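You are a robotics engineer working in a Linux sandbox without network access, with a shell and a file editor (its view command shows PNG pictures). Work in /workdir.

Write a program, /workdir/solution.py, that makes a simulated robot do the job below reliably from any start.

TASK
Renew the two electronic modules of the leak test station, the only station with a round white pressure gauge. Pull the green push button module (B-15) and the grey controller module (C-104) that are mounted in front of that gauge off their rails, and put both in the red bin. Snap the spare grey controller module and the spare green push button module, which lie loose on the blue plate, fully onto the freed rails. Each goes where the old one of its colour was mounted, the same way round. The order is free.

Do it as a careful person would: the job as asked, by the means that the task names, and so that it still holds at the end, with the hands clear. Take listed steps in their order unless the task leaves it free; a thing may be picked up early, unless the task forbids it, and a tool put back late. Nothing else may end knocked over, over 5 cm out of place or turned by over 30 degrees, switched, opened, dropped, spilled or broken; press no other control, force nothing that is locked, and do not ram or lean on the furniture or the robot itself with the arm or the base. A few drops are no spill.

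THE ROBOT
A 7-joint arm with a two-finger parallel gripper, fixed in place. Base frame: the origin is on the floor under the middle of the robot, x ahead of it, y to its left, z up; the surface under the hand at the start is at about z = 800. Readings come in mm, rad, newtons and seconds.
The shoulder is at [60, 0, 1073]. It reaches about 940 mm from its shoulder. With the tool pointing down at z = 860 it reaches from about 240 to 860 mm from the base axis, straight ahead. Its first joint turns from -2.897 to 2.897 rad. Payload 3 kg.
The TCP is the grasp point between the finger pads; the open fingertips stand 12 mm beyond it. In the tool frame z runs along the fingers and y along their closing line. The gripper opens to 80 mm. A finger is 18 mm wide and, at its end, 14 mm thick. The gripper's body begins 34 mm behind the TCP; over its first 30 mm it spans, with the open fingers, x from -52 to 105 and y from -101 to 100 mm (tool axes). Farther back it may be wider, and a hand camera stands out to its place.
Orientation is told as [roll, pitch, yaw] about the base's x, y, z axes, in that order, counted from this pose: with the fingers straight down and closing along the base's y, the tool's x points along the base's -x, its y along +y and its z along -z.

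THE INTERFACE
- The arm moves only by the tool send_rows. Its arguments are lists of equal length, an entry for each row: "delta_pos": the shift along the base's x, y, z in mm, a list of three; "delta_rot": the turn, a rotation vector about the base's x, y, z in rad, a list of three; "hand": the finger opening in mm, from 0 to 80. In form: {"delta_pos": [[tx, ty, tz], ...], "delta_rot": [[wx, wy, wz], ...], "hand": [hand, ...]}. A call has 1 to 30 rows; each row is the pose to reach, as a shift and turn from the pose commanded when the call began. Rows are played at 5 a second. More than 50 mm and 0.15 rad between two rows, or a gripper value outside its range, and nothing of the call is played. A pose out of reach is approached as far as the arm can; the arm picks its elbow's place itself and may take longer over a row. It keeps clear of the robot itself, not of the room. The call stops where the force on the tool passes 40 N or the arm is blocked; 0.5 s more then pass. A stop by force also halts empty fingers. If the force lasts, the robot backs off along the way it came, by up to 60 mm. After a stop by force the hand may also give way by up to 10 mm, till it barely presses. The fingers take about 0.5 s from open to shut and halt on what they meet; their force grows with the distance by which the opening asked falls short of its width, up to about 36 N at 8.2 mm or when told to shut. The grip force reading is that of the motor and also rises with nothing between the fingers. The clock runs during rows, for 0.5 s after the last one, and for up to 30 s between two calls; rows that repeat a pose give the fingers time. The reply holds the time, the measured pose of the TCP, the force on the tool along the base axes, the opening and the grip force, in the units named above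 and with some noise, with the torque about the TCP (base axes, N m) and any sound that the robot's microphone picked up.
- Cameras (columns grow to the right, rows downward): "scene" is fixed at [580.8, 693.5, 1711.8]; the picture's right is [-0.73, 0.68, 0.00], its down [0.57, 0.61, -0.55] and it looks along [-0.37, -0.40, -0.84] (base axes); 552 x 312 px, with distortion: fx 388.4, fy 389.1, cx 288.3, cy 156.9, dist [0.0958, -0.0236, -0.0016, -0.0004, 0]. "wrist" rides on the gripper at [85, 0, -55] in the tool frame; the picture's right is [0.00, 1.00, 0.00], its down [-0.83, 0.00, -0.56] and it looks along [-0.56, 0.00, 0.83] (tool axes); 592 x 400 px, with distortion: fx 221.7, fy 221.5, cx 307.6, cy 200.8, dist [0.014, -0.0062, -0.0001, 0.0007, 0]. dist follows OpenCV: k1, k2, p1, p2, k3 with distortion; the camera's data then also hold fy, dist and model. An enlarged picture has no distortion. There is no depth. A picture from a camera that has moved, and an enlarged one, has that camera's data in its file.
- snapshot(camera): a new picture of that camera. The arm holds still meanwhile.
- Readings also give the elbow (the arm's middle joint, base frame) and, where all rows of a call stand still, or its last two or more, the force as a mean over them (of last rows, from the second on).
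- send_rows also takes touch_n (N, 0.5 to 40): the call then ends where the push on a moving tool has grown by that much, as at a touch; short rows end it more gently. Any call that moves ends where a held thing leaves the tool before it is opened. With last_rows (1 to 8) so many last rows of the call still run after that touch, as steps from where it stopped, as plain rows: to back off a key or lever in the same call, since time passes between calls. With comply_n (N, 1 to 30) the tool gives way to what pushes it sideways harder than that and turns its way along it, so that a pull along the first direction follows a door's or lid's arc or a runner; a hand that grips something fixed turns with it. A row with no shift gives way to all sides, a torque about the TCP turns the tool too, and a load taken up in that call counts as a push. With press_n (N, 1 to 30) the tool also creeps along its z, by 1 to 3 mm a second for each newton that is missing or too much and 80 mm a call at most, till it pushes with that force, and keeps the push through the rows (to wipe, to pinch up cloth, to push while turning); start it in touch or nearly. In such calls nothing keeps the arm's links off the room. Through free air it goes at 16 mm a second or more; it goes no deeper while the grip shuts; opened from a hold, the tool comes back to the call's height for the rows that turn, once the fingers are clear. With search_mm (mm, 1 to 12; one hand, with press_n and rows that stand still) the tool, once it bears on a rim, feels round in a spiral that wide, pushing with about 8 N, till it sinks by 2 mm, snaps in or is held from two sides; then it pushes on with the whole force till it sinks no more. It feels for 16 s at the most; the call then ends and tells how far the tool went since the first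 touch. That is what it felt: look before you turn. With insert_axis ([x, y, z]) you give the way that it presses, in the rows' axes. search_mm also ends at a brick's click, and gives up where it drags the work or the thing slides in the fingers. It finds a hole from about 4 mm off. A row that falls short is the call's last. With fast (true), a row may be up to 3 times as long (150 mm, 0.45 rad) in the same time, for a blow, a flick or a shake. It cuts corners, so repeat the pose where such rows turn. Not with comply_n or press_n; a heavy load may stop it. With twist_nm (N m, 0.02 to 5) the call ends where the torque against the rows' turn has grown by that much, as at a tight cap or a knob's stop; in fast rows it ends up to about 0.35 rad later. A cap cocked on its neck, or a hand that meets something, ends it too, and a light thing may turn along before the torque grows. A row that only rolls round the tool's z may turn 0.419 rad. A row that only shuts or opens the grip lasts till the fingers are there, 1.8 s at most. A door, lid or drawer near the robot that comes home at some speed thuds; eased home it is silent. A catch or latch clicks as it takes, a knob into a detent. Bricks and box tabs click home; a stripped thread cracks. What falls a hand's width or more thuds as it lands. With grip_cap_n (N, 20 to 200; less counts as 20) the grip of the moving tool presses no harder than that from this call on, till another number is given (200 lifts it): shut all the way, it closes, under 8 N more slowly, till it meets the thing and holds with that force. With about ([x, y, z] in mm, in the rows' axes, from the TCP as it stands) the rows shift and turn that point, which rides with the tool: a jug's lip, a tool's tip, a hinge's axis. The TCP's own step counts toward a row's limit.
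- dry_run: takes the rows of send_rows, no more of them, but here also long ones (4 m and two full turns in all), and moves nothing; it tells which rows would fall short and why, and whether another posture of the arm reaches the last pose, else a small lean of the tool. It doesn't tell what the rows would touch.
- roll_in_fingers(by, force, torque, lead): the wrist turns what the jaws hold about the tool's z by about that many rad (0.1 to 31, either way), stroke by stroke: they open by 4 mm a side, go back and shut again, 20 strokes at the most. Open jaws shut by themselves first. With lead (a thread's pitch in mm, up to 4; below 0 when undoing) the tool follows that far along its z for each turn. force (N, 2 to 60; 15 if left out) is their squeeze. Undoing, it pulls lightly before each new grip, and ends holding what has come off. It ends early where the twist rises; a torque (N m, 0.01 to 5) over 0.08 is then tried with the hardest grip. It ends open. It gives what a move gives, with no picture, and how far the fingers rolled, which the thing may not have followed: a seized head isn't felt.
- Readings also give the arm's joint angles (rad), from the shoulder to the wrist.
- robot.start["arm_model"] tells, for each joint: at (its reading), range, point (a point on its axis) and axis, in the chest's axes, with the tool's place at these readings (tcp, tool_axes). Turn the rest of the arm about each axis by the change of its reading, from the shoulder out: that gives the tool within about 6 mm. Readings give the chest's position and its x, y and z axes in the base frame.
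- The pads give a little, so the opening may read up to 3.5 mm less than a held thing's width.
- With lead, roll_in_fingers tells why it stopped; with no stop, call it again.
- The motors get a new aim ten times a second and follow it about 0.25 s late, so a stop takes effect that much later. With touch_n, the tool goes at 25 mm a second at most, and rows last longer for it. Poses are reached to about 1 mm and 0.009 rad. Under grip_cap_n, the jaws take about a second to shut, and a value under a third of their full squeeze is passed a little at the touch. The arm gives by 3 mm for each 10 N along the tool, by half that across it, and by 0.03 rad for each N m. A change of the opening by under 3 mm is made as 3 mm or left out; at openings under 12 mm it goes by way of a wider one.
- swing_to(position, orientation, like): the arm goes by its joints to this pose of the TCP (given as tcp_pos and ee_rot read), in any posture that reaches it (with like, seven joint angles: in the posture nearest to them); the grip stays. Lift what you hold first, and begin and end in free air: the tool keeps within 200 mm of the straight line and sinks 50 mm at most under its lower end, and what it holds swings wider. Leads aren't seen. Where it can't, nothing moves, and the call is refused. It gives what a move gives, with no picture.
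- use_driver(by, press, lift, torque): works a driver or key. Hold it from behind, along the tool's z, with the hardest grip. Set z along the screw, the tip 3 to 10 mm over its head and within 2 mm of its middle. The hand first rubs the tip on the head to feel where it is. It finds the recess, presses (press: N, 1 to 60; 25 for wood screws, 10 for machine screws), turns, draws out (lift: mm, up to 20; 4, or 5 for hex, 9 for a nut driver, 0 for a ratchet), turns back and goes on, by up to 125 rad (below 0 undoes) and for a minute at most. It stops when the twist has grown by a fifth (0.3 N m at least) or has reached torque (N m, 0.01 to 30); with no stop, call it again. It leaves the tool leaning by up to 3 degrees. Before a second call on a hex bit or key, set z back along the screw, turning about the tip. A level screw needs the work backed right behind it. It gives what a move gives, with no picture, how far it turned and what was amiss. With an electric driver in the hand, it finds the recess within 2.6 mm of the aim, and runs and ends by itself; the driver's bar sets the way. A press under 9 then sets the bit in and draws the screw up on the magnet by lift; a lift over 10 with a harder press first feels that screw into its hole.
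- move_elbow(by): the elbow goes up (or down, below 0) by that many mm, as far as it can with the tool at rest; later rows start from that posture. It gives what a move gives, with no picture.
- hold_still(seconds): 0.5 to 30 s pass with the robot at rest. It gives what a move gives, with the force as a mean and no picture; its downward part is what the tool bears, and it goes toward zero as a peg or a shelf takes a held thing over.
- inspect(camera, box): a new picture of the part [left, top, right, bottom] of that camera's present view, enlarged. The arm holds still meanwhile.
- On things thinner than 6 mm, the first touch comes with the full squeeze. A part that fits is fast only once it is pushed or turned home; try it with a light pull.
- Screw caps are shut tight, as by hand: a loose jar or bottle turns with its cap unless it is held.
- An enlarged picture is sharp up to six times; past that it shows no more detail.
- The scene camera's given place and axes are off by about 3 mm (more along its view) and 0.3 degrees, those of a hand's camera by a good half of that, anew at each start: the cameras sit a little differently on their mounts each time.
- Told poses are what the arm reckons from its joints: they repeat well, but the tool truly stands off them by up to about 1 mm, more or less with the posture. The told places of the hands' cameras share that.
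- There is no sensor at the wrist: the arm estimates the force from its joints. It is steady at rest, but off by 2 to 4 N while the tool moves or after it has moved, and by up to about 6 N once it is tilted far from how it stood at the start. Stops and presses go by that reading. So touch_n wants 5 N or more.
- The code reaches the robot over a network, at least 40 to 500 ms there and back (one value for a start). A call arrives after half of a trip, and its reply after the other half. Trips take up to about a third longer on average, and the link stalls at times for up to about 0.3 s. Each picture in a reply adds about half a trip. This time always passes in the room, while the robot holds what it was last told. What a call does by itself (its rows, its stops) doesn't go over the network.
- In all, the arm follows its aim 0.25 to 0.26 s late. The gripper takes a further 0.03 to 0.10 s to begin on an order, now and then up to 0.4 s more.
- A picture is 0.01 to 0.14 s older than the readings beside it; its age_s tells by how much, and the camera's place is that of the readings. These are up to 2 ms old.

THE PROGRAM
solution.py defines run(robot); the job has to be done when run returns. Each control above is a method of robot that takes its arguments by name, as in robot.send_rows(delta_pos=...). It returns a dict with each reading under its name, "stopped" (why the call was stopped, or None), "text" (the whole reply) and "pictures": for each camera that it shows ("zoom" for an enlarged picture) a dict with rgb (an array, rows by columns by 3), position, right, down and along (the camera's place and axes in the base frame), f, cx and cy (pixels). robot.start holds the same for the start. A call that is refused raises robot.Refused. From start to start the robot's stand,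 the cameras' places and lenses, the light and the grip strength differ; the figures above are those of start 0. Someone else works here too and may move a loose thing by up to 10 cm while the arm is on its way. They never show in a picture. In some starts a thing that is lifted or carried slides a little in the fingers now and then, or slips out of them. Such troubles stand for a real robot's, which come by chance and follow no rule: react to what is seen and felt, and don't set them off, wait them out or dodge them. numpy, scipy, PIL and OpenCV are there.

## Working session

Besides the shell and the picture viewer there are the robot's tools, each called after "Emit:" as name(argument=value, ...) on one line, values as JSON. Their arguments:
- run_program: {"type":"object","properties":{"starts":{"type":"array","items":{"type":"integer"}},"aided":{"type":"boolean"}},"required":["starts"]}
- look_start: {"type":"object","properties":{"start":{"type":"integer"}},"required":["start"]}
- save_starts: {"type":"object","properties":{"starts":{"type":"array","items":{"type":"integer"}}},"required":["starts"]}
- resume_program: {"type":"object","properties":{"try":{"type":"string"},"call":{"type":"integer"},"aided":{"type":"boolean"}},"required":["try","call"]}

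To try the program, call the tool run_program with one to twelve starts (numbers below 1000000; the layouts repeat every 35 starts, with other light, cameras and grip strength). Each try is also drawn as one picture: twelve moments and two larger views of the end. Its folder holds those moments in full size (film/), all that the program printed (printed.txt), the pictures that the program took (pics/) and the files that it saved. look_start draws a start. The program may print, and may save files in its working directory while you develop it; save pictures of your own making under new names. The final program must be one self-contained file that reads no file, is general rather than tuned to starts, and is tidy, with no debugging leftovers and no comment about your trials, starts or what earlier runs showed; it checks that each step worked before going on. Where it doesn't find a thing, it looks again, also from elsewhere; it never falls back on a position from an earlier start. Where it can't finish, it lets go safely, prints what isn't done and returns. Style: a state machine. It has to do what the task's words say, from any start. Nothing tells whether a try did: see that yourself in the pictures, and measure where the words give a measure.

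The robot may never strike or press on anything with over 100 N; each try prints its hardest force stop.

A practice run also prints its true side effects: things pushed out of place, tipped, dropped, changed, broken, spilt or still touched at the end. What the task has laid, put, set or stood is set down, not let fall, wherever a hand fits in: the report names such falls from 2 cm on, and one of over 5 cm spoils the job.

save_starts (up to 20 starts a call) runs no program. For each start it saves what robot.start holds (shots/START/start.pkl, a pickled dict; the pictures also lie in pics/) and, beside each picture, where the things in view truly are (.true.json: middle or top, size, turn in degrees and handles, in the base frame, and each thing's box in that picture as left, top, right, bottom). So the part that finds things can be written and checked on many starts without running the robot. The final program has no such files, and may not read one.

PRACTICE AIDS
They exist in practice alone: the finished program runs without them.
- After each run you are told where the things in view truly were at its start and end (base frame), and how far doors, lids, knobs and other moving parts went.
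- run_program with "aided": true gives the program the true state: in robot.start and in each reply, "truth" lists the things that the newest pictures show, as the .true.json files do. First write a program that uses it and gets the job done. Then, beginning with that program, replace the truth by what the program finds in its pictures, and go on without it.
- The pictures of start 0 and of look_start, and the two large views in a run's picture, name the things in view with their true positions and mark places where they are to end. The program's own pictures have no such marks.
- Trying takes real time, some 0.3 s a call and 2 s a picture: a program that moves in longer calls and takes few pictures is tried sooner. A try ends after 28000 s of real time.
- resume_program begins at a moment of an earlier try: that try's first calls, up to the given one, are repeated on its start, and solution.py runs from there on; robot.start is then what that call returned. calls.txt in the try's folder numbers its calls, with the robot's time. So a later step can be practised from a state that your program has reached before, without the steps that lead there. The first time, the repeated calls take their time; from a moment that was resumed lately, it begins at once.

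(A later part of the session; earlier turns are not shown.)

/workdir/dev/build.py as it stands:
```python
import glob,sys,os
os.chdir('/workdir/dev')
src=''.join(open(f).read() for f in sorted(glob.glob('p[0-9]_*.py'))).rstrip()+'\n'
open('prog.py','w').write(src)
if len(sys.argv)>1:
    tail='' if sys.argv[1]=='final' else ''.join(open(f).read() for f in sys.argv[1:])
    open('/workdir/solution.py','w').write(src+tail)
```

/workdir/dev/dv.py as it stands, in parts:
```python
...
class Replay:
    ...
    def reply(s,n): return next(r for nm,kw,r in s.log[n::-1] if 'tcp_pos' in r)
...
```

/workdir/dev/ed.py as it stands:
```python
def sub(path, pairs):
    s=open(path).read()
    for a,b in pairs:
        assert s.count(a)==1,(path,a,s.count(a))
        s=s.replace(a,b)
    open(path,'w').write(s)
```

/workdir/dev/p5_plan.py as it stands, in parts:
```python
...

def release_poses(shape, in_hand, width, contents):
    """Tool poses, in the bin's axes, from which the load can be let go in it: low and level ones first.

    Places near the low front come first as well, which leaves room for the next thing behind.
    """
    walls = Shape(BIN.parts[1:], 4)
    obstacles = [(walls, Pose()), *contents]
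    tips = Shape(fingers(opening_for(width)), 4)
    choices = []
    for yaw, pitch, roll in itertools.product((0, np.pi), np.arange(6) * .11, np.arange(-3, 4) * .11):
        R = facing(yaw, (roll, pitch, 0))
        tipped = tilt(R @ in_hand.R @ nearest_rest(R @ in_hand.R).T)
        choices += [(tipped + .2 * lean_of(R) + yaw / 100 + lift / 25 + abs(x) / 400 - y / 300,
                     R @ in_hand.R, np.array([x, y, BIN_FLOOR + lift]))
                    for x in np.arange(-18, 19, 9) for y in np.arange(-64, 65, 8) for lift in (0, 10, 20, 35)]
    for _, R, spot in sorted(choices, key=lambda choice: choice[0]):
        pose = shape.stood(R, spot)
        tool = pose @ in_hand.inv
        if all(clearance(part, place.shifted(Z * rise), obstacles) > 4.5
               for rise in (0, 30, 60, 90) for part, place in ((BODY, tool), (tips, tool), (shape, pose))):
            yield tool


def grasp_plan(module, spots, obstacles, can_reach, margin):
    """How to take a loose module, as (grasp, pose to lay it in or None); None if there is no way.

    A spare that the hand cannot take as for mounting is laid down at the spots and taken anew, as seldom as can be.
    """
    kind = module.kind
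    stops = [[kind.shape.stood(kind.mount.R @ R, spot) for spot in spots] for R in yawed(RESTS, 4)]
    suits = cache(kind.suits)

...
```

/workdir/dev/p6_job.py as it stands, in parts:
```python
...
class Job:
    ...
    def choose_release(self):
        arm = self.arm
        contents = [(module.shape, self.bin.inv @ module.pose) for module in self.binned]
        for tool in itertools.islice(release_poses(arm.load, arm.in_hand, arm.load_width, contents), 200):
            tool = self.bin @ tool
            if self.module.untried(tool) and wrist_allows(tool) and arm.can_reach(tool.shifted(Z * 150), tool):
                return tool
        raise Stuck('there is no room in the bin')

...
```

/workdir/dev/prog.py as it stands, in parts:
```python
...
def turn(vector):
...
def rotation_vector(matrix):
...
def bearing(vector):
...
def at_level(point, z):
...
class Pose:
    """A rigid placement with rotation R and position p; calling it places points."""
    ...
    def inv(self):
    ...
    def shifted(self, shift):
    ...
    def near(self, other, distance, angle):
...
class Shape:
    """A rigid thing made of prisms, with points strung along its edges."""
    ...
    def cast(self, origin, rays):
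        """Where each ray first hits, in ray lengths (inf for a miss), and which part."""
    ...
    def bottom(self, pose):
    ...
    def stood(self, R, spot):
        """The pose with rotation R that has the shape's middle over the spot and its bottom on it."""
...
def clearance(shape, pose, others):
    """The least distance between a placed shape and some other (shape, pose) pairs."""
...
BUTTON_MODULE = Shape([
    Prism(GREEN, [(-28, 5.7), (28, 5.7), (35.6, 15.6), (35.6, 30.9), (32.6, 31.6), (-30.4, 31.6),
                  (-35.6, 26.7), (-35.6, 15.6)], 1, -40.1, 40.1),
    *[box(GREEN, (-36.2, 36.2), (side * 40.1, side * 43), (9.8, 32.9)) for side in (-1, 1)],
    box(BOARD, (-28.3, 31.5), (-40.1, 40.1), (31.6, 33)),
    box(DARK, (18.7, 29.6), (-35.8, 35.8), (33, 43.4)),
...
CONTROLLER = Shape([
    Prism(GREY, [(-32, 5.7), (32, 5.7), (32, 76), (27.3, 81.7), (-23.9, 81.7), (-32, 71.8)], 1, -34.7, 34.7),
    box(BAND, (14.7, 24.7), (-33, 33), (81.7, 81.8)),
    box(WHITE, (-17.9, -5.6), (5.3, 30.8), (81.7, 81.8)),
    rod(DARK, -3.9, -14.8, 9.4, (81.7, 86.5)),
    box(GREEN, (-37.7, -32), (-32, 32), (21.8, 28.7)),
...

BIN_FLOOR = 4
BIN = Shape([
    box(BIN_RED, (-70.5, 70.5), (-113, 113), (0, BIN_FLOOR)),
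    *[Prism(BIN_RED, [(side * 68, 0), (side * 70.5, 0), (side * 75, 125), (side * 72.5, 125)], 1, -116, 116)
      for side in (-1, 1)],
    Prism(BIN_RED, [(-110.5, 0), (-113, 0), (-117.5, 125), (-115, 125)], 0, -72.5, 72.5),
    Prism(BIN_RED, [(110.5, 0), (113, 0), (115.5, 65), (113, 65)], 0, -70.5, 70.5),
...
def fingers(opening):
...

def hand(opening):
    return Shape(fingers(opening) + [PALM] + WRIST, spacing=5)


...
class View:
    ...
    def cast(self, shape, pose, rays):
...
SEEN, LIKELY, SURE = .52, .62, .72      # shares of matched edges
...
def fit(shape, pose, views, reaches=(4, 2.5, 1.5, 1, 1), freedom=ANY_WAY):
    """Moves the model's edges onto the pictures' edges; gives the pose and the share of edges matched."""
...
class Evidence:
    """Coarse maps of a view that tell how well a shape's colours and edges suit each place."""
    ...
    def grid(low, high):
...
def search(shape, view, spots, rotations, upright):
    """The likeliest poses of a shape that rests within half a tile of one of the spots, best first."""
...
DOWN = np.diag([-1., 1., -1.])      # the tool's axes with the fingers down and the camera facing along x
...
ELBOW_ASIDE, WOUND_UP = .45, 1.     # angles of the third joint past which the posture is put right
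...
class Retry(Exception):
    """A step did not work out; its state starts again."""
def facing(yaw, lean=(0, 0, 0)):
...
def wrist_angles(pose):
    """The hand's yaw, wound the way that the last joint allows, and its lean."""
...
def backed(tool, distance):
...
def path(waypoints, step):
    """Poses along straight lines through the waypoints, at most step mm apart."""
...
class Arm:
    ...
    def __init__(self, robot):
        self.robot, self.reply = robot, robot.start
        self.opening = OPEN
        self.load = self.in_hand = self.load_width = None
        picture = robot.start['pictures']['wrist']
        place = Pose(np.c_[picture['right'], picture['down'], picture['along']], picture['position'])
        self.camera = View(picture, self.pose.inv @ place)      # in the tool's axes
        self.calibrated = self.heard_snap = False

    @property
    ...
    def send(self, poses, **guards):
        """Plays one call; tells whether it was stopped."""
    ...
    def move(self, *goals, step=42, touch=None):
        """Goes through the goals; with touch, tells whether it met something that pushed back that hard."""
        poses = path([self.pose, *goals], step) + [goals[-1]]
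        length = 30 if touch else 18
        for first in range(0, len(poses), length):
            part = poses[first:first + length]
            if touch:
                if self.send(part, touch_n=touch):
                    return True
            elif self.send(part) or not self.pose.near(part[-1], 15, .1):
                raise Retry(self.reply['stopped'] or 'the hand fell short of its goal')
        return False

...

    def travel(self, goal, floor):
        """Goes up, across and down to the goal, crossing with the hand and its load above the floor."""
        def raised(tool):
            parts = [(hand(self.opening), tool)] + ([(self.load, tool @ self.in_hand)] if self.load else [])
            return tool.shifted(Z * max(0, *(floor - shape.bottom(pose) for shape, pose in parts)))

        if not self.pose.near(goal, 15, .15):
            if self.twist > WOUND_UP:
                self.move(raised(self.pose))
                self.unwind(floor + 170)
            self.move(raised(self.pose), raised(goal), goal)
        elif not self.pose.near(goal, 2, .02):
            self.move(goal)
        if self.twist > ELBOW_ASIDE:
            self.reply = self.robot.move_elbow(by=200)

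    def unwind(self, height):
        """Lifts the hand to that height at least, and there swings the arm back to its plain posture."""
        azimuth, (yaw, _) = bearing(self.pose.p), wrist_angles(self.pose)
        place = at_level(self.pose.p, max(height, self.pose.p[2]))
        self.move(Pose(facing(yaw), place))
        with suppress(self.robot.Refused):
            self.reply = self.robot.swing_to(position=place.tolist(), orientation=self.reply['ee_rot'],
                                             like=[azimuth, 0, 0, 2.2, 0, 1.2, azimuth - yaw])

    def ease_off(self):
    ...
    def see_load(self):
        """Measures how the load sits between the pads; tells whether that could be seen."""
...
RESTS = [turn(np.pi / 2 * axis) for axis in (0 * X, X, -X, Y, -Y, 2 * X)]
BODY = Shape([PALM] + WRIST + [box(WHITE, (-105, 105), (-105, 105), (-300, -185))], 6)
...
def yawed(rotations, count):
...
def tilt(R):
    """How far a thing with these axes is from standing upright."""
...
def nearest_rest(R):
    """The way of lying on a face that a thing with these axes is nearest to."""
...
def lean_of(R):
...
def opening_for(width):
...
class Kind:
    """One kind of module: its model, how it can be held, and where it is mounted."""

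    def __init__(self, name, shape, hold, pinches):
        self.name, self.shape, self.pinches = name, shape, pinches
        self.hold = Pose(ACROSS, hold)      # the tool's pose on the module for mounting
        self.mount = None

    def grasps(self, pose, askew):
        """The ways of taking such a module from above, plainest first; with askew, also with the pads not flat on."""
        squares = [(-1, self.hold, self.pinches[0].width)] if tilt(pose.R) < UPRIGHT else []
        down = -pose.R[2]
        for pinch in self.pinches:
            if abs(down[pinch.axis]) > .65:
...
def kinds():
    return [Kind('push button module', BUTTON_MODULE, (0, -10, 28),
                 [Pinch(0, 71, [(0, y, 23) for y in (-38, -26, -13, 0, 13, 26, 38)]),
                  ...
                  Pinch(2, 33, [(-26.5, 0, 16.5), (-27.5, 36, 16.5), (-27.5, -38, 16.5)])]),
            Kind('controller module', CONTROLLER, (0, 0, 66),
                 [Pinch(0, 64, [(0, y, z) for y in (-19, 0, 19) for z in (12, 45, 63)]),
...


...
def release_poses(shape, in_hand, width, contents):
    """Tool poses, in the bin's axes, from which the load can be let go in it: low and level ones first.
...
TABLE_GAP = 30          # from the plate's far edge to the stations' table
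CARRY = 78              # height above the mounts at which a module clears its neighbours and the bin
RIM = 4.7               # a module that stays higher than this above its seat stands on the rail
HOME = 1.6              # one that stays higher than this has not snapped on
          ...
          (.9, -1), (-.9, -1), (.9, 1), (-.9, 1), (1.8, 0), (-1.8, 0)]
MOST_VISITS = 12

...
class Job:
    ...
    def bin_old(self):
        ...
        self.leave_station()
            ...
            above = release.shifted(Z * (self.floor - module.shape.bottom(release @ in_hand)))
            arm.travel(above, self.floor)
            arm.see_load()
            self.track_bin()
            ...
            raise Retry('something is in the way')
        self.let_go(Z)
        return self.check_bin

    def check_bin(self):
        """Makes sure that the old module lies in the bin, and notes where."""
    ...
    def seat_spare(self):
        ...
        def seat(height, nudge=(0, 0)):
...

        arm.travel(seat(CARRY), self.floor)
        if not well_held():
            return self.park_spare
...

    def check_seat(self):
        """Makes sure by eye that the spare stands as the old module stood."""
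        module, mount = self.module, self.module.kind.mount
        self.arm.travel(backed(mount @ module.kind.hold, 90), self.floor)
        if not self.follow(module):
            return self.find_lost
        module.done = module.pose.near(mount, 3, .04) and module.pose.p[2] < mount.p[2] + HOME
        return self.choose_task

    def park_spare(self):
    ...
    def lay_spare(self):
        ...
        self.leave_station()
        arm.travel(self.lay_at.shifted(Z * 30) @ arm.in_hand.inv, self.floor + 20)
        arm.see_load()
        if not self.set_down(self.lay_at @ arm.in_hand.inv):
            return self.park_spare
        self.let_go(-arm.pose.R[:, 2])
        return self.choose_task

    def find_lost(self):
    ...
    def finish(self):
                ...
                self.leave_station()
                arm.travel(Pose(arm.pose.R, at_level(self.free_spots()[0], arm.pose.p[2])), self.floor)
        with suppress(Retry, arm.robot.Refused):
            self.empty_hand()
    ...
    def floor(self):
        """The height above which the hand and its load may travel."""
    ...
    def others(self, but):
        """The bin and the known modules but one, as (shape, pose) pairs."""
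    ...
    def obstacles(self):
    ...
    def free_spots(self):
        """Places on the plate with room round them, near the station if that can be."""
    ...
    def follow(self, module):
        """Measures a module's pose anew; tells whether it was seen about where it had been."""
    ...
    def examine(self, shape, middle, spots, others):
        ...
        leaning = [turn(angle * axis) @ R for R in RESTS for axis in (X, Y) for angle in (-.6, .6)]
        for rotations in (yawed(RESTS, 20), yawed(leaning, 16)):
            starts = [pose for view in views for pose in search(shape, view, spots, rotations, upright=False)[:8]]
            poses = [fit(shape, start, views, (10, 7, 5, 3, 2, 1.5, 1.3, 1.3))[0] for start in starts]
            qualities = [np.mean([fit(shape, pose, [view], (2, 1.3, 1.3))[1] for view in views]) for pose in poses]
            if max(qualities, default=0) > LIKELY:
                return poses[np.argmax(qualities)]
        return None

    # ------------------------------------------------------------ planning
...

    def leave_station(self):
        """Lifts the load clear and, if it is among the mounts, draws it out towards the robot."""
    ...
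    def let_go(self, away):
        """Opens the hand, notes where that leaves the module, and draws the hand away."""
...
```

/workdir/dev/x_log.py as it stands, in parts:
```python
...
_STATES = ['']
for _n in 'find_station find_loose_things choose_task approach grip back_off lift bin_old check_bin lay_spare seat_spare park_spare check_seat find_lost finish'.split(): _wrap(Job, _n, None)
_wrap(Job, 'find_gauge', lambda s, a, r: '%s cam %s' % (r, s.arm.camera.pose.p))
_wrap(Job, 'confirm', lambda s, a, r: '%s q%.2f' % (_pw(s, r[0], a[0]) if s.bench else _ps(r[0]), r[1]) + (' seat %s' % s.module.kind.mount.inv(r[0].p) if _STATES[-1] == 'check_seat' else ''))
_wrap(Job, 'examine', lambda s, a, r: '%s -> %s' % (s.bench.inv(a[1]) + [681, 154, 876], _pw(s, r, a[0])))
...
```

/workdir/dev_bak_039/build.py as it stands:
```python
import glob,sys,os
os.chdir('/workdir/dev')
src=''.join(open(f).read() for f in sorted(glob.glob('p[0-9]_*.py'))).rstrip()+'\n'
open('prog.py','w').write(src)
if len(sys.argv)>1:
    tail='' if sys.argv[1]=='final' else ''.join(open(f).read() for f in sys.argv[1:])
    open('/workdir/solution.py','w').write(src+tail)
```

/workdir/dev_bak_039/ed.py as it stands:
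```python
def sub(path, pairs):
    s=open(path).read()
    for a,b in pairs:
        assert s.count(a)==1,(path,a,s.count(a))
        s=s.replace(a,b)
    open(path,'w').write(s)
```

```bash
cd /workdir/dev; cp -r /workdir/dev /workdir/dev_bak_043 2>/dev/null; cat > e50.py <<'E'
from ed import sub
sub('p4_arm.py',[
("""        self.calibrated = self.heard_snap = False
""","""        self.calibrated = self.heard_snap = self.fell_short = False
"""),
("""            elif self.send(part) or not self.pose.near(part[-1], 15, .1):
                raise Retry(""","""            elif self.send(part) or not self.pose.near(part[-1], 15, .1):
                self.fell_short = True
                raise Retry("""),
('''    def travel(self, goal, floor):
        """Goes up, across and down to the goal, crossing with the hand and its load above the floor."""
        def raised(tool):
            parts = [(hand(self.opening), tool)] + ([(self.load, tool @ self.in_hand)] if self.load else [])
            return tool.shifted(Z * max(0, *(floor - shape.bottom(pose) for shape, pose in parts)))

        if not self.pose.near(goal, 15, .15):
            if self.twist > WOUND_UP:
                self.move(raised(self.pose))
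                self.unwind(floor + 170)
            self.move(raised(self.pose), raised(goal), goal)
        elif not self.pose.near(goal, 2, .02):
            self.move(goal)
        if self.twist > ELBOW_ASIDE:
            self.reply = self.robot.move_elbow(by=200)

    def unwind(self, height):
        """Lifts the hand to that height at least, and there swings the arm back to its plain posture."""
        azimuth, (yaw, _) = bearing(self.pose.p), wrist_angles(self.pose)
        place = at_level(self.pose.p, max(height, self.pose.p[2]))
        self.move(Pose(facing(yaw), place))
        with suppress(self.robot.Refused):
            self.reply = self.robot.swing_to(position=place.tolist(), orientation=self.reply['ee_rot'],
                                             like=[azimuth, 0, 0, 2.2, 0, 1.2, azimuth - yaw])
''','''    def parts(self, tool):
        """The hand and its load at a tool pose, as (shape, pose) pairs."""
        return [(hand(self.opening), tool)] + ([(self.load, tool @ self.in_hand)] if self.load else [])

    def raised(self, tool, floor):
        return tool.shifted(Z * max(0, *(floor - shape.bottom(pose) for shape, pose in self.parts(tool))))

    def travel(self, goal, floor, obstacles=()):
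        """Goes up, across and down to the goal, crossing above the floor and clear of the obstacles."""
        if not self.pose.near(goal, 15, .15):
            if self.twist > (ELBOW_ASIDE if self.fell_short else WOUND_UP):
                self.unwind(floor)
            for level in floor + np.arange(0, 50, 10):
                crossing = [self.raised(self.pose, level), self.raised(goal, level)]
                if all(clearance(*part, obstacles) > 10 for tool in path(crossing, 15) for part in self.parts(tool)):
                    break
            self.move(*crossing, goal)
        elif not self.pose.near(goal, 2, .02):
            self.move(goal)
        self.fell_short = False
        if self.twist > ELBOW_ASIDE:
            self.reply = self.robot.move_elbow(by=200)

    def unwind(self, floor):
        """Lifts the hand well above the floor, and there swings the arm back to its plain posture."""
        azimuth, (yaw, _) = bearing(self.pose.p), wrist_angles(self.pose)
        place = at_level(self.pose.p, max(floor + 170, self.pose.p[2]))
        with suppress(Retry):
            self.move(self.raised(self.pose, floor), Pose(facing(yaw), place))
        if self.pose.p[2] > floor + 70:
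            with suppress(self.robot.Refused):
                self.reply = self.robot.swing_to(position=place.tolist(), orientation=self.reply['ee_rot'],
                                                 like=[azimuth, 0, 0, 2.2, 0, 1.2, azimuth - yaw])
'''),
])
sub('p2_models.py',[("def hand(opening):","@cache\ndef hand(opening):")])
sub('p6_job.py',[
("CARRY = 78              # height above the mounts at which a module clears its neighbours and the bin",
 "CARRY = 78              # height above the mounts at which a module clears the fittings round them and the bin"),
("MOST_VISITS = 12","MOST_VISITS = 20"),
("""            arm.travel(above, self.floor)
            arm.see_load()""","""            self.carry(above)
            arm.see_load()"""),
("""        arm.travel(above, self.floor)
        if not self.set_down""","""        self.carry(above)
        if not self.set_down"""),
("        arm.travel(seat(CARRY), self.floor)\n","        self.carry(seat(CARRY))\n"),
("""                self.let_go(Z)
                return self.check_seat
""","""                self.let_go(Z)
                self.module.done = True
                return self.check_seats
"""),
('''    def check_seat(self):
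        """Makes sure by eye that the spare stands as the old module stood."""
        module, mount = self.module, self.module.kind.mount
        self.arm.travel(backed(mount @ module.kind.hold, 90), self.floor)
        if not self.follow(module):
            return self.find_lost
        module.done = module.pose.near(mount, 3, .04) and module.pose.p[2] < mount.p[2] + HOME
        return self.choose_task
''','''    def check_seats(self):
        """Makes sure by eye that each spare mounted so far stands as the old module stood."""
        for module in self.modules:
            if module.done and not module.old:
                self.module, mount = module, module.kind.mount
                self.arm.travel(backed(mount @ module.kind.hold, 90), self.floor)
                module.done = False
                if not self.follow(module):
                    return self.find_lost
                module.done = module.pose.near(mount, 4, .04) and module.pose.p[2] < mount.p[2] + HOME
        return self.choose_task
'''),
("        arm.travel(self.lay_at.shifted(Z * 30) @ arm.in_hand.inv, self.floor + 20)\n",
 "        self.carry(self.lay_at.shifted(Z * 30) @ arm.in_hand.inv, spare=20)\n".replace('spare=','higher=')),
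("""        self.let_go(-arm.pose.R[:, 2])
        return self.choose_task
""","""        self.let_go(-arm.pose.R[:, 2])
        return self.check_seats
"""),
("                arm.travel(Pose(arm.pose.R, at_level(self.free_spots()[0], arm.pose.p[2])), self.floor)\n",
 "                self.carry(Pose(arm.pose.R, at_level(self.free_spots()[0], arm.pose.p[2])))\n"),
('''        for rotations in (yawed(RESTS, 20), yawed(leaning, 16)):
            starts = [pose for view in views for pose in search(shape, view, spots, rotations, upright=False)[:8]]
            poses = [fit(shape, start, views, (10, 7, 5, 3, 2, 1.5, 1.3, 1.3))[0] for start in starts]
            qualities = [np.mean([fit(shape, pose, [view], (2, 1.3, 1.3))[1] for view in views]) for pose in poses]
            if max(qualities, default=0) > LIKELY:
                return poses[np.argmax(qualities)]
        return None
''','''        best, best_quality = None, SEEN
        for rotations in (yawed(RESTS, 20), yawed(leaning, 16)):
            for start in [pose for view in views for pose in search(shape, view, spots, rotations, upright=False)[:8]]:
                pose, _ = fit(shape, start, views, (10, 7, 5, 3, 2, 1.5, 1.3, 1.3))
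                quality = np.mean([fit(shape, pose, [view], (2, 1.3, 1.3))[1] for view in views])
                if quality > best_quality:
                    best, best_quality = pose, quality
            if best_quality > LIKELY:
                break
        return best
'''),
('''    def leave_station(self):''','''    def carry(self, goal, higher=0):
        self.arm.travel(goal, self.floor + higher, self.others(self.module))

    def leave_station(self):'''),
])
sub('x_log.py',[("seat_spare park_spare check_seat find_lost","seat_spare park_spare check_seats find_lost"),("== 'check_seat' else","== 'check_seats' else")])
E
python3 e50.py && python3 build.py && awk 'length>120' prog.py; cat x_slide.py x_drop.py x_all.py x_move.py
cat > t47.py <<'E'
from off import *
rng=np.random.default_rng(0)
kc=kinds()[1]
res=[]
for trial in range(24):
    R=turn(Z*rng.uniform(0,6.3))@RESTS[trial%6]
    for _ in range(200):
        P=BUTTON_MODULE.stood(R,np.array([rng.uniform(-20,20),rng.uniform(-55,55),BIN_FLOOR]))
        if clearance(BUTTON_MODULE,P,[(Shape(BIN.parts[1:],4),Pose())])>0: break
    t=time.time()
    tool=next(release_poses(CONTROLLER,kc.hold.inv,64,[(BUTTON_MODULE,P)]),None)
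    print(trial%6,P(BUTTON_MODULE.middle).round(0),'NONE' if tool is None else ('bottom %.0f'%CONTROLLER.bottom(tool@kc.hold.inv),(tool@kc.hold.inv)(CONTROLLER.middle).round(0),'lean %.2f'%lean_of(tool.R)),'%.0fs'%(time.time()-t),flush=True)
E
timeout 560 python3 t47.py
```

```text
# ---- development only: the spare is gripped as if it had slid in the fingers
_grip = Arm.grip
_SLID = set()
def _slid(self, shape, pose, width):
    job = _JOB[0]; key = _key(job.module)
    if job.module.old or job.grasp.square is not job.module.kind.hold or key in _SLID:
        return _grip(self, shape, pose, width)
    _SLID.add(key)
    rng = np.random.default_rng(int(np.sum(self.robot.start['pictures']['wrist']['rgb'])) + len(_SLID))
    angle = rng.uniform(.13, .27) * (rng.choice([1, 1, -1]) if key == 'ps' else rng.choice([1, -1])); dz = rng.uniform(3, 7)
    tool = self.pose; off = tool.shifted(Z * dz); off = off.turned(angle * pose.R[:, 0], off(PAD * Z))
    _p('  SLIDE', key, angle, dz)
    self.move(off, step=3)
    ok = _grip(self, shape, pose, width)
    self.move(off.shifted(Z * 25), Pose(tool.R, off.p + Z * 25), step=5)
    self.in_hand = tool.inv @ pose
    return ok
Arm.grip = _slid

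# ---- development only: lets the module slip out somewhere along a carry
DROP_IN = {'lift', 'bin_old', 'seat_spare'}
_orig_getattr = _Rec.__getattr__
def _dropping(s, name):
    call = _orig_getattr(s, name)
    if name != 'send_rows':
        return call
    def send(**kw):
        job = _JOB[0]; arm = job.arm
        if 'rng' not in s.__dict__:
            s.rng = np.random.default_rng(int(np.sum(s.start['pictures']['wrist']['rgb'])) + SEED); s.__dict__.setdefault('todo', {})
        if arm.load and _STATES[-1] in DROP_IN and 'touch_n' not in kw:
            key = _key(job.module)
            left = s.todo.setdefault(key, s.rng.uniform(*(SPAN or (20, 520 if job.module.old else 400))) if key in WHICH else np.inf)
            d = np.r_[[np.zeros(3)], kw['delta_pos']]
            way = np.cumsum(np.linalg.norm(np.diff(d, axis=0), axis=1))
            s.todo[key] -= way[-1]
            if left < way[-1]:
                s.todo[key] = np.inf
                k = min(int(np.searchsorted(way, left)), len(way) - 1)
                rows = {n: kw[n][:k + 1] + [kw[n][k]] * 3 for n in ('delta_pos', 'delta_rot')}
                r = dict(call(**rows, hand=kw['hand'][:k] + [80.] * 3 + kw['hand'][:1]))
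                r['stopped'] = 'the held thing left the tool'
                _p('  DROP', key, job.bench.inv(r['tcp_pos']) + [681, 154, 876])
                return r
        return call(**kw)
    return send
_Rec.__getattr__ = _dropping
SEED = 3; WHICH = ('po', 'ps'); SPAN = (150, 300)

# ---- development only: falsifies what is believed, as if a loose thing had been moved
_MOVED = set()
def _jolt(job, pose, about):
    rng = job.__dict__.setdefault('_rng', np.random.default_rng(int(np.sum(job.arm.robot.start['pictures']['wrist']['rgb'])) + SEED))
    for _ in range(100):
        shift = rng.uniform(40, 100) * turn(Z * rng.uniform(0, 6.3))[:, 0]
        if -340 < job.bench.inv(about + shift)[0] < -150: break
    yaw = rng.uniform(-.5, .5)
    _p('  MOVE', shift @ job.bench.R, np.degrees(yaw))
    return pose.turned(Z * yaw, about).shifted(shift)
def _before(name, act):
    f = getattr(Job, name)
    def g(self):
        if (name, self.module) not in _MOVED:
            _MOVED.add((name, self.module)); act(self)
        return f(self)
    g.__name__ = name; setattr(Job, name, g)
def _spare(job):
    m = job.module
    if not m.old: m.pose = _jolt(job, m.pose, m.middle)
def _bin(job):
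    new = _jolt(job, job.bin, job.bin.p)
    for m in job.binned: m.pose = new @ job.bin.inv @ m.pose
    job.bin = new
_before('approach', _spare); _before('bin_old', _bin)
0 [ -9. -50.  29.] ('bottom 4', array([ 0., 56., 47.]), 'lean 0.00') 1s
1 [13. 45. 47.] ('bottom 14', array([  0., -40.,  67.]), 'lean 0.31') 37s
2 [ 9.  5. 47.] NONE 83s
3 [ 13. -55.  40.] ('bottom 4', array([ 0., 56., 47.]), 'lean 0.00') 1s
4 [-19.  25.  40.] ('bottom 14', array([ 18., -56.,  63.]), 'lean 0.33') 50s
5 [-8. -9. 29.] ('bottom 24', array([18., 64., 75.]), 'lean 0.25') 40s
0 [-15.  19.  29.] ('bottom 24', array([ 18., -56.,  73.]), 'lean 0.33') 68s
1 [  5. -13.  47.] ('bottom 14', array([ 0., 64., 66.]), 'lean 0.25') 15s
2 [19. 20. 47.] ('bottom 39', array([-18., -48.,  88.]), 'lean 0.16') 88s
3 [  8. -12.  40.] ('bottom 24', array([18., 64., 73.]), 'lean 0.16') 37s
4 [ 9.  3. 40.] NONE 103s
5 [-1. 43. 29.] ('bottom 4', array([ 18., -48.,  57.]), 'lean 0.35') 22s
```

```bash
cd /workdir/dev; cat > t47.py <<'E'
from off import *
def rp(shape, in_hand, width, contents, margin, lifts, ys):
    walls = Shape(BIN.parts[1:], 4)
    obstacles = [*contents,(walls, Pose())]
    tips = Shape(fingers(opening_for(width)), 4)
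    choices = []
    for yaw, pitch, roll in itertools.product((0, np.pi), np.arange(6) * .11, np.arange(-3, 4) * .11):
        R = facing(yaw, (roll, pitch, 0))
        tipped = tilt(R @ in_hand.R @ nearest_rest(R @ in_hand.R).T)
        choices += [(tipped + .2 * lean_of(R) + yaw / 100 + lift / 25 + abs(x) / 400 - y / 300,
                     R @ in_hand.R, np.array([x, y, BIN_FLOOR + lift]))
                    for x in np.arange(-18, 19, 18) for y in ys for lift in lifts]
    for _, R, spot in sorted(choices, key=lambda choice: choice[0]):
        pose = shape.stood(R, spot)
        tool = pose @ in_hand.inv
        if all(clearance(part, place.shifted(Z * rise), obstacles) > margin
               for rise in (0, 30, 60, 90) for part, place in ((shape, pose),(BODY, tool), (tips, tool))):
            yield tool
kc=kinds()[1]
rng=np.random.default_rng(int(sys.argv[1]))
for trial in range(8):
    R=turn(Z*rng.uniform(0,6.3))@RESTS[1+trial%4]
    for _ in range(200):
        P=BUTTON_MODULE.stood(R,np.array([rng.uniform(-20,20),rng.uniform(-15,15),BIN_FLOOR]))
        if clearance(BUTTON_MODULE,P,[(Shape(BIN.parts[1:],4),Pose())])>0: break
    out=[]
    for margin,lifts,ys in ((4.5,(0,20,35),np.arange(-64,65,8)),(4.5,(0,20,35,45),np.arange(-72,73,8)),(1.5,(0,20,35,45),np.arange(-72,73,8)),(4.5,(60,75,90),np.arange(-72,73,8))):
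        tool=next(rp(CONTROLLER,kc.hold.inv,64,[(BUTTON_MODULE,P)],margin,lifts,ys),None)
        out.append('NONE' if tool is None else 'b%.0f %s l%.2f'%(CONTROLLER.bottom(tool@kc.hold.inv),(tool@kc.hold.inv)(CONTROLLER.middle).round(0),lean_of(tool.R)))
        if tool is not None: break
    print(1+trial%4,P(BUTTON_MODULE.middle).round(0),out,flush=True)
E
(timeout 500 python3 t47.py 1 > /tmp/a1.txt &  timeout 500 python3 t47.py 2 > /tmp/a2.txt; wait); cat /tmp/a1.txt /tmp/a2.txt
```

```text
1 [ 18. -11.  47.] ['b24 [ 0. 64. 67.] l0.00']
2 [-8. -2. 47.] ['b24 [18. 64. 76.] l0.25']
3 [-4.  1. 40.] ['NONE', 'b49 [ 0. 72. 98.] l0.33']
4 [10.  1. 40.] ['NONE', 'NONE', 'NONE', 'b64 [  0.  72. 114.] l0.25']
1 [12. -6. 47.] ['NONE', 'b39 [ 0. 72. 82.] l0.00']
2 [-15.  -3.  47.] ['b24 [18. 64. 72.] l0.22']
1 [-8.  9. 47.] ['NONE', 'NONE', 'b49 [  0. -64.  97.] l0.22']
2 [ 4.  7. 47.] ['NONE', 'NONE', 'b39 [-18.  72.  84.] l0.11']
3 [-18.  -7.  40.] ['b4 [18. 64. 55.] l0.25']
4 [  2. -10.  40.] ['b24 [18. 64. 69.] l0.11']
1 [ 7. -2. 47.] ['b39 [18. 64. 93.] l0.35']
```

```bash
cd /workdir/dev; cat > e51.py <<'E'
from ed import sub
sub('p5_plan.py',[
("itertools.product((0, np.pi), np.arange(6) * .11, np.arange(-3, 4) * .11):","itertools.product(np.arange(4) * np.pi / 2, np.arange(6) * .11, np.arange(-3, 4) * .11):"),
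("for y in np.arange(-64, 65, 8) for lift in (0, 10, 20, 35)]","for y in np.arange(-72, 73, 8) for lift in (0, 10, 20, 32, 45)]"),
("((BODY, tool), (tips, tool), (shape, pose))","((shape, pose), (BODY, tool), (tips, tool))"),
])
E
cp p5_plan.py /tmp/p5_old.py; cat > t48.py <<'E'
from off import *
kb,kc=kinds()
def sh(shape,kind,tool): return 'NONE' if tool is None else 'b%.0f %s rot %s'%(shape.bottom(tool@kind.hold.inv),(tool@kind.hold.inv)(shape.middle).round(0),np.degrees(rotation_vector(tool.R@DOWN)).round(0))
if sys.argv[1]=='0':
    t=time.time(); tb=next(release_poses(BUTTON_MODULE,kb.hold.inv,70.6,[])); print(sh(BUTTON_MODULE,kb,tb),time.time()-t)
    P=tb@kb.hold.inv; P=BUTTON_MODULE.stood(turn(Z*bearing(P.R[:,0])),at_level(P(BUTTON_MODULE.middle),4))
    t=time.time(); print(sh(CONTROLLER,kc,next(release_poses(CONTROLLER,kc.hold.inv,64,[(BUTTON_MODULE,P)]))),time.time()-t)
    t=time.time(); tc=next(release_poses(CONTROLLER,kc.hold.inv,64,[])); print(sh(CONTROLLER,kc,tc),time.time()-t)
    P=tc@kc.hold.inv; P=CONTROLLER.stood(turn(Z*bearing(P.R[:,0])),at_level(P(CONTROLLER.middle),4))
    t=time.time(); print(sh(BUTTON_MODULE,kb,next(release_poses(BUTTON_MODULE,kb.hold.inv,70.6,[(CONTROLLER,P)]),None)),time.time()-t)
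    sys.exit()
rng=np.random.default_rng(int(sys.argv[1]))
for trial in range(8):
    R=turn(Z*rng.uniform(0,6.3))@RESTS[1+trial%4]
    for _ in range(200):
        P=BUTTON_MODULE.stood(R,np.array([rng.uniform(-20,20),rng.uniform(-15,15),BIN_FLOOR]))
        if clearance(BUTTON_MODULE,P,[(Shape(BIN.parts[1:],4),Pose())])>0: break
    t=time.time(); tool=next(release_poses(CONTROLLER,kc.hold.inv,64,[(BUTTON_MODULE,P)]),None)
    print(1+trial%4,P(BUTTON_MODULE.middle).round(0),sh(CONTROLLER,kc,tool),'%.0fs'%(time.time()-t),flush=True)
E
python3 t48.py 0; python3 e51.py; python3 t48.py 0; (timeout 400 python3 t48.py 1 > /tmp/a1.txt &  sleep 2; timeout 400 python3 t48.py 2 > /tmp/a2.txt; wait); cat /tmp/a1.txt /tmp/a2.txt
```

```text
b4 [-18.  48.  43.] rot [ 6. 19.  0.] 2.2606284618377686
b4 [  0. -40.  55.] rot [-19.   6.   0.] 18.86728262901306
b4 [ 0. 56. 47.] rot [0. 0. 0.] 0.5597703456878662
NONE 67.27805233001709
b4 [-18.  48.  43.] rot [ 6. 19.  0.] 14.478007078170776
b4 [  0. -40.  55.] rot [-19.   6.   0.] 52.491206645965576
b4 [ 0. 56. 47.] rot [0. 0. 0.] 1.0602614879608154
b49 [  0. -40.  89.] rot [-13.  19.   0.] 370.31984543800354
Still running in the background as job /tmp/bash_jobs.1000/2efe1266c361 (pid 9891).
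```

```bash
sleep 240; cat /tmp/a1.txt /tmp/a2.txt; cd /workdir/dev; cat > e52.py <<'E'
from ed import sub
sub('p5_plan.py',[
("""        choices += [(tipped + .2 * lean_of(R) + yaw / 100 + lift / 25 + abs(x) / 400 - y / 300,
                     R @ in_hand.R, np.array([x, y, BIN_FLOOR + lift]))
""","""        cost = tipped + .2 * lean_of(R) + abs(np.sin(yaw)) + yaw / 100
        choices += [(cost + lift / 25 + abs(x) / 400 - y / 300, R @ in_hand.R, np.array([x, y, BIN_FLOOR + lift]))
"""),
])
E
python3 e52.py; python3 build.py; awk 'length>120' prog.py
```

```text
1 [ 18. -11.  47.] b14 [ 0. 72. 57.] rot [0. 0. 0.] 10s
2 [-8. -2. 47.] b14 [18. 72. 63.] rot [-10.  10. 179.] 36s
```

```bash
kill -- -$(cat /tmp/bash_jobs.1000/2efe1266c361/pid) 2>/dev/null; cd /workdir/dev; python3 - <<'E'
s=open('p5_plan.py').read()
a=s.index('def release_poses'); b=s.index('def grasp_plan')
s=s[:a]+'''def relief(things, margin):
    """A function that tells how high points must be to stay that far from things near the origin."""
    eye, cells = Z * 1e5, Evidence.grid((-130, -130), (131, 131))
    rays = np.insert(cells, 2, 0, 1) - eye
    depth = np.min([shape.cast(pose.inv(eye), rays @ pose.R)[0] for shape, pose in things], 0)
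    tops = np.float32((1 - depth) * eye[2] + margin).clip(0).reshape(261, 261)
    tops = cv2.dilate(tops, cv2.getStructuringElement(cv2.MORPH_ELLIPSE, (2 * margin + 1,) * 2))
    return lambda points: tops[tuple(np.int32(points[:, :2].clip(-130, 130).T + 130.5))]


def release_poses(shape, in_hand, width, contents):
    """Tool poses, in the bin's axes, from which the load can be let go in it: low and level ones first.

    Places near the low front come first as well, which leaves room for the next thing behind.
    """
    least_height = relief([(Shape(BIN.parts[1:]), Pose()), *contents], 5)
    points = np.r_[in_hand(shape.points), BODY.points, Shape(fingers(opening_for(width)), 4).points]
    choices = []
    for yaw, pitch, roll in itertools.product(np.arange(4) * np.pi / 2, np.arange(6) * .11, np.arange(-3, 4) * .11):
        R = facing(yaw, (roll, pitch, 0))
        tipped = tilt(R @ in_hand.R @ nearest_rest(R @ in_hand.R).T)
        cost = tipped + .2 * lean_of(R) + abs(np.sin(yaw)) / 2 + yaw / 100
        centred = shape.stood(R @ in_hand.R, Z * BIN_FLOOR) @ in_hand.inv
        for x, y in itertools.product(np.arange(-18, 19, 9), np.arange(-72, 73, 8)):
            tool = centred.shifted([x, y, 0])
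            placed = tool(points)
            lift = np.max(least_height(placed) - placed[:, 2], initial=0)
            if lift < 50:
                choices.append((cost + lift / 20 + abs(x) / 400 - y / 300, tool.shifted(Z * lift)))
    return [tool for _, tool in sorted(choices, key=lambda choice: choice[0])]


'''+s[b:]
open('p5_plan.py','w').write(s)
s=open('p6_job.py').read()
s=s.replace("itertools.islice(release_poses(arm.load, arm.in_hand, arm.load_width, contents), 200):","release_poses(arm.load, arm.in_hand, arm.load_width, contents)[:400]:")
open('p6_job.py','w').write(s)
s=open('t48.py').read()
s=s.replace("from off import *","from off import *\n_rp=release_poses\ndef release_poses(*a): return iter(_rp(*a))")
s=s.replace("range(8)","range(20)")
open('t48.py','w').write(s)
E
python3 t48.py 0; python3 t48.py 1
```

```text
b5 [-9. 48. 44.] rot [ 6. 19.  0.] 6.149348974227905
b4 [-18. -24.  54.] rot [-13.   6.   0.] 6.624670028686523
b4 [ 0. 48. 47.] rot [0. 0. 0.] 5.839089870452881
NONE 8.185815334320068
1 [ 18. -11.  47.] b12 [ 0. 64. 58.] rot [-10.   0. 180.] 6s
2 [-8. -2. 47.] b16 [ 9. 72. 62.] rot [  0.  10. 180.] 5s
3 [-4.  1. 40.] b43 [-18.  72.  96.] rot [-39.   0. 176.] 5s
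4 [10.  1. 40.] b48 [  9.  72. 104.] rot [19. 13.  0.] 4s
1 [12. -6. 47.] b25 [-18.  72.  77.] rot [-20.  10. 179.] 4s
2 [-15.  -3.  47.] b15 [ 0. 72. 64.] rot [-10.  10. 179.] 5s
3 [-10.   8.  40.] b28 [18. 72. 74.] rot [  0.  10. 180.] 5s
4 [-1. 14. 40.] b29 [ -9. -48.  83.] rot [-20.  20. 178.] 5s
1 [ 9.  1. 47.] b39 [ 0. 72. 82.] rot [0. 0. 0.] 5s
2 [-14.  14.  47.] b37 [ -9. -64.  83.] rot [ 5.  5. 90.] 5s
3 [-15.   4.  40.] b50 [ 18.  72. 107.] rot [-19.  25.   0.] 5s
4 [ 5. 13. 40.] b34 [18. 64. 90.] rot [19. 13.  0.] 4s
1 [ 1. -1. 47.] b17 [-18.  72.  72.] rot [-13.  19.   0.] 5s
2 [ 6. 11. 47.] b52 [  0.  72. 100.] rot [13.  0.  0.] 4s
3 [-10.  10.  40.] b40 [  0. -56.  95.] rot [-20.  30. 176.] 4s
4 [ 0.  8. 40.] b47 [  0.  72. 101.] rot [ 20.  20. -88.] 4s
1 [13.  5. 47.] b48 [  9.  72. 104.] rot [19. 13.  0.] 5s
2 [-12.   9.  47.] b48 [-18.  72. 104.] rot [19. 13.  0.] 4s
3 [-17.  11.  40.] b32 [18. 72. 78.] rot [  0.  10. 180.] 4s
4 [15. -1. 40.] b15 [-18.  72.  63.] rot [-6.  6.  0.] 5s
```

```bash
cd /workdir/dev; cat > e53.py <<'E'
from ed import sub
sub('p5_plan.py',[
('''    """One kind of module: its model, how it can be held, and where it is mounted."""

    def __init__(self, name, shape, hold, pinches):
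        self.name, self.shape, self.pinches = name, shape, pinches
''','''    """One kind of module: its model, how it can be held, where it is mounted and which end of the bin it goes to."""

    def __init__(self, name, shape, hold, bin_end, pinches):
        self.name, self.shape, self.bin_end, self.pinches = name, shape, bin_end, pinches
'''),
("BUTTON_MODULE, (0, -10, 28),","BUTTON_MODULE, (0, -10, 28), BIN_FRONT,"),
("CONTROLLER, (0, 0, 66),","CONTROLLER, (0, 0, 66), BIN_BACK,"),
('''def release_poses(shape, in_hand, width, contents):
    """Tool poses, in the bin's axes, from which the load can be let go in it: low and level ones first.

    Places near the low front come first as well, which leaves room for the next thing behind.
    """
''','''def release_poses(kind, in_hand, width, contents):
    """Tool poses, in the bin's axes, from which a module can be let go in it: low and level ones at its end first."""
'''),
("in_hand(shape.points), BODY","in_hand(kind.shape.points), BODY"),
("centred = shape.stood(","centred = kind.shape.stood("),
("""            if lift < 50:
                choices.append((cost + lift / 20 + abs(x) / 400 - y / 300, tool.shifted(Z * lift)))""",
"""            if lift < 65:
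                choices.append((cost + lift / 20 + abs(x) / 400 - kind.bin_end * y / 300, tool.shifted(Z * lift)))"""),
])
sub('p2_models.py',[("BIN_FLOOR = 4\n","BIN_FLOOR = 4\nBIN_FRONT, BIN_BACK = 1, -1     # ways along its y; the front wall is the low one\n")])
sub('p6_job.py',[("release_poses(arm.load, arm.in_hand","release_poses(self.module.kind, arm.in_hand")])
s=open('t48.py').read()
s=s.replace("release_poses(BUTTON_MODULE","release_poses(kb").replace("release_poses(CONTROLLER","release_poses(kc")
open('t48.py','w').write(s)
E
python3 e53.py; python3 t48.py 0; awk 'length>120' prog.py; python3 build.py x_log.py
```

```text
b5 [-9. 48. 44.] rot [ 6. 19.  0.] 4.843278169631958
b4 [  0. -48.  55.] rot [-19.   6.   0.] 4.432551145553589
b4 [ 0.  8. 47.] rot [0. 0. 0.] 3.419994592666626
b66 [ 0. 72. 95.] rot [-13.   0.   0.] 5.288970470428467
```

```bash
cd /workdir/dev; cat > e54.py <<'E'
from ed import sub
sub('p5_plan.py',[
("where it is mounted and which end of the bin it goes to.","where it is mounted and its place along the bin."),
("hold, bin_end, pinches","hold, bin_place, pinches"),
("self.bin_end, self.pinches = name, shape, bin_end,","self.bin_place, self.pinches = name, shape, bin_place,"),
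("BIN_FRONT,","48,"),("BIN_BACK,","-48,"),
("low and level ones at its end first.","low and level ones near its place first."),
("""            if lift < 65:
                choices.append((cost + lift / 20 + abs(x) / 400 - kind.bin_end * y / 300, tool.shifted(Z * lift)))""",
"""            if lift < 65:
                off_place = abs(x) / 400 + abs(y - kind.bin_place) / 100
                choices.append((cost + lift / 20 + off_place, tool.shifted(Z * lift)))"""),
])
sub('p2_models.py',[("BIN_FRONT, BIN_BACK = 1, -1     # ways along its y; the front wall is the low one\n","")])
E
python3 e54.py; python3 t48.py 0; awk 'length>120' prog.py; python3 build.py x_log.py
```

```text
b5 [-9. 48. 44.] rot [ 6. 19.  0.] 4.778313159942627
b4 [  0. -48.  55.] rot [-19.   6.   0.] 4.378822088241577
b4 [  0. -48.  55.] rot [-19.   6.   0.] 3.5532076358795166
b23 [-9. 48. 61.] rot [-6. 19.  0.] 4.8361546993255615
    """Tool poses, in the bin's axes, from which a module can be let go in it: low and level ones near its place first."""
```

```bash
cd /workdir/dev; python3 - <<'E'
from ed import sub
sub('p5_plan.py',[("from which a module can be let go in it: low and level ones near its place first.","for letting a module go in it: low and level ones near its place first.")])
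E
python3 build.py x_log.py; awk 'length>120' prog.py
```

```text
(no output)
```

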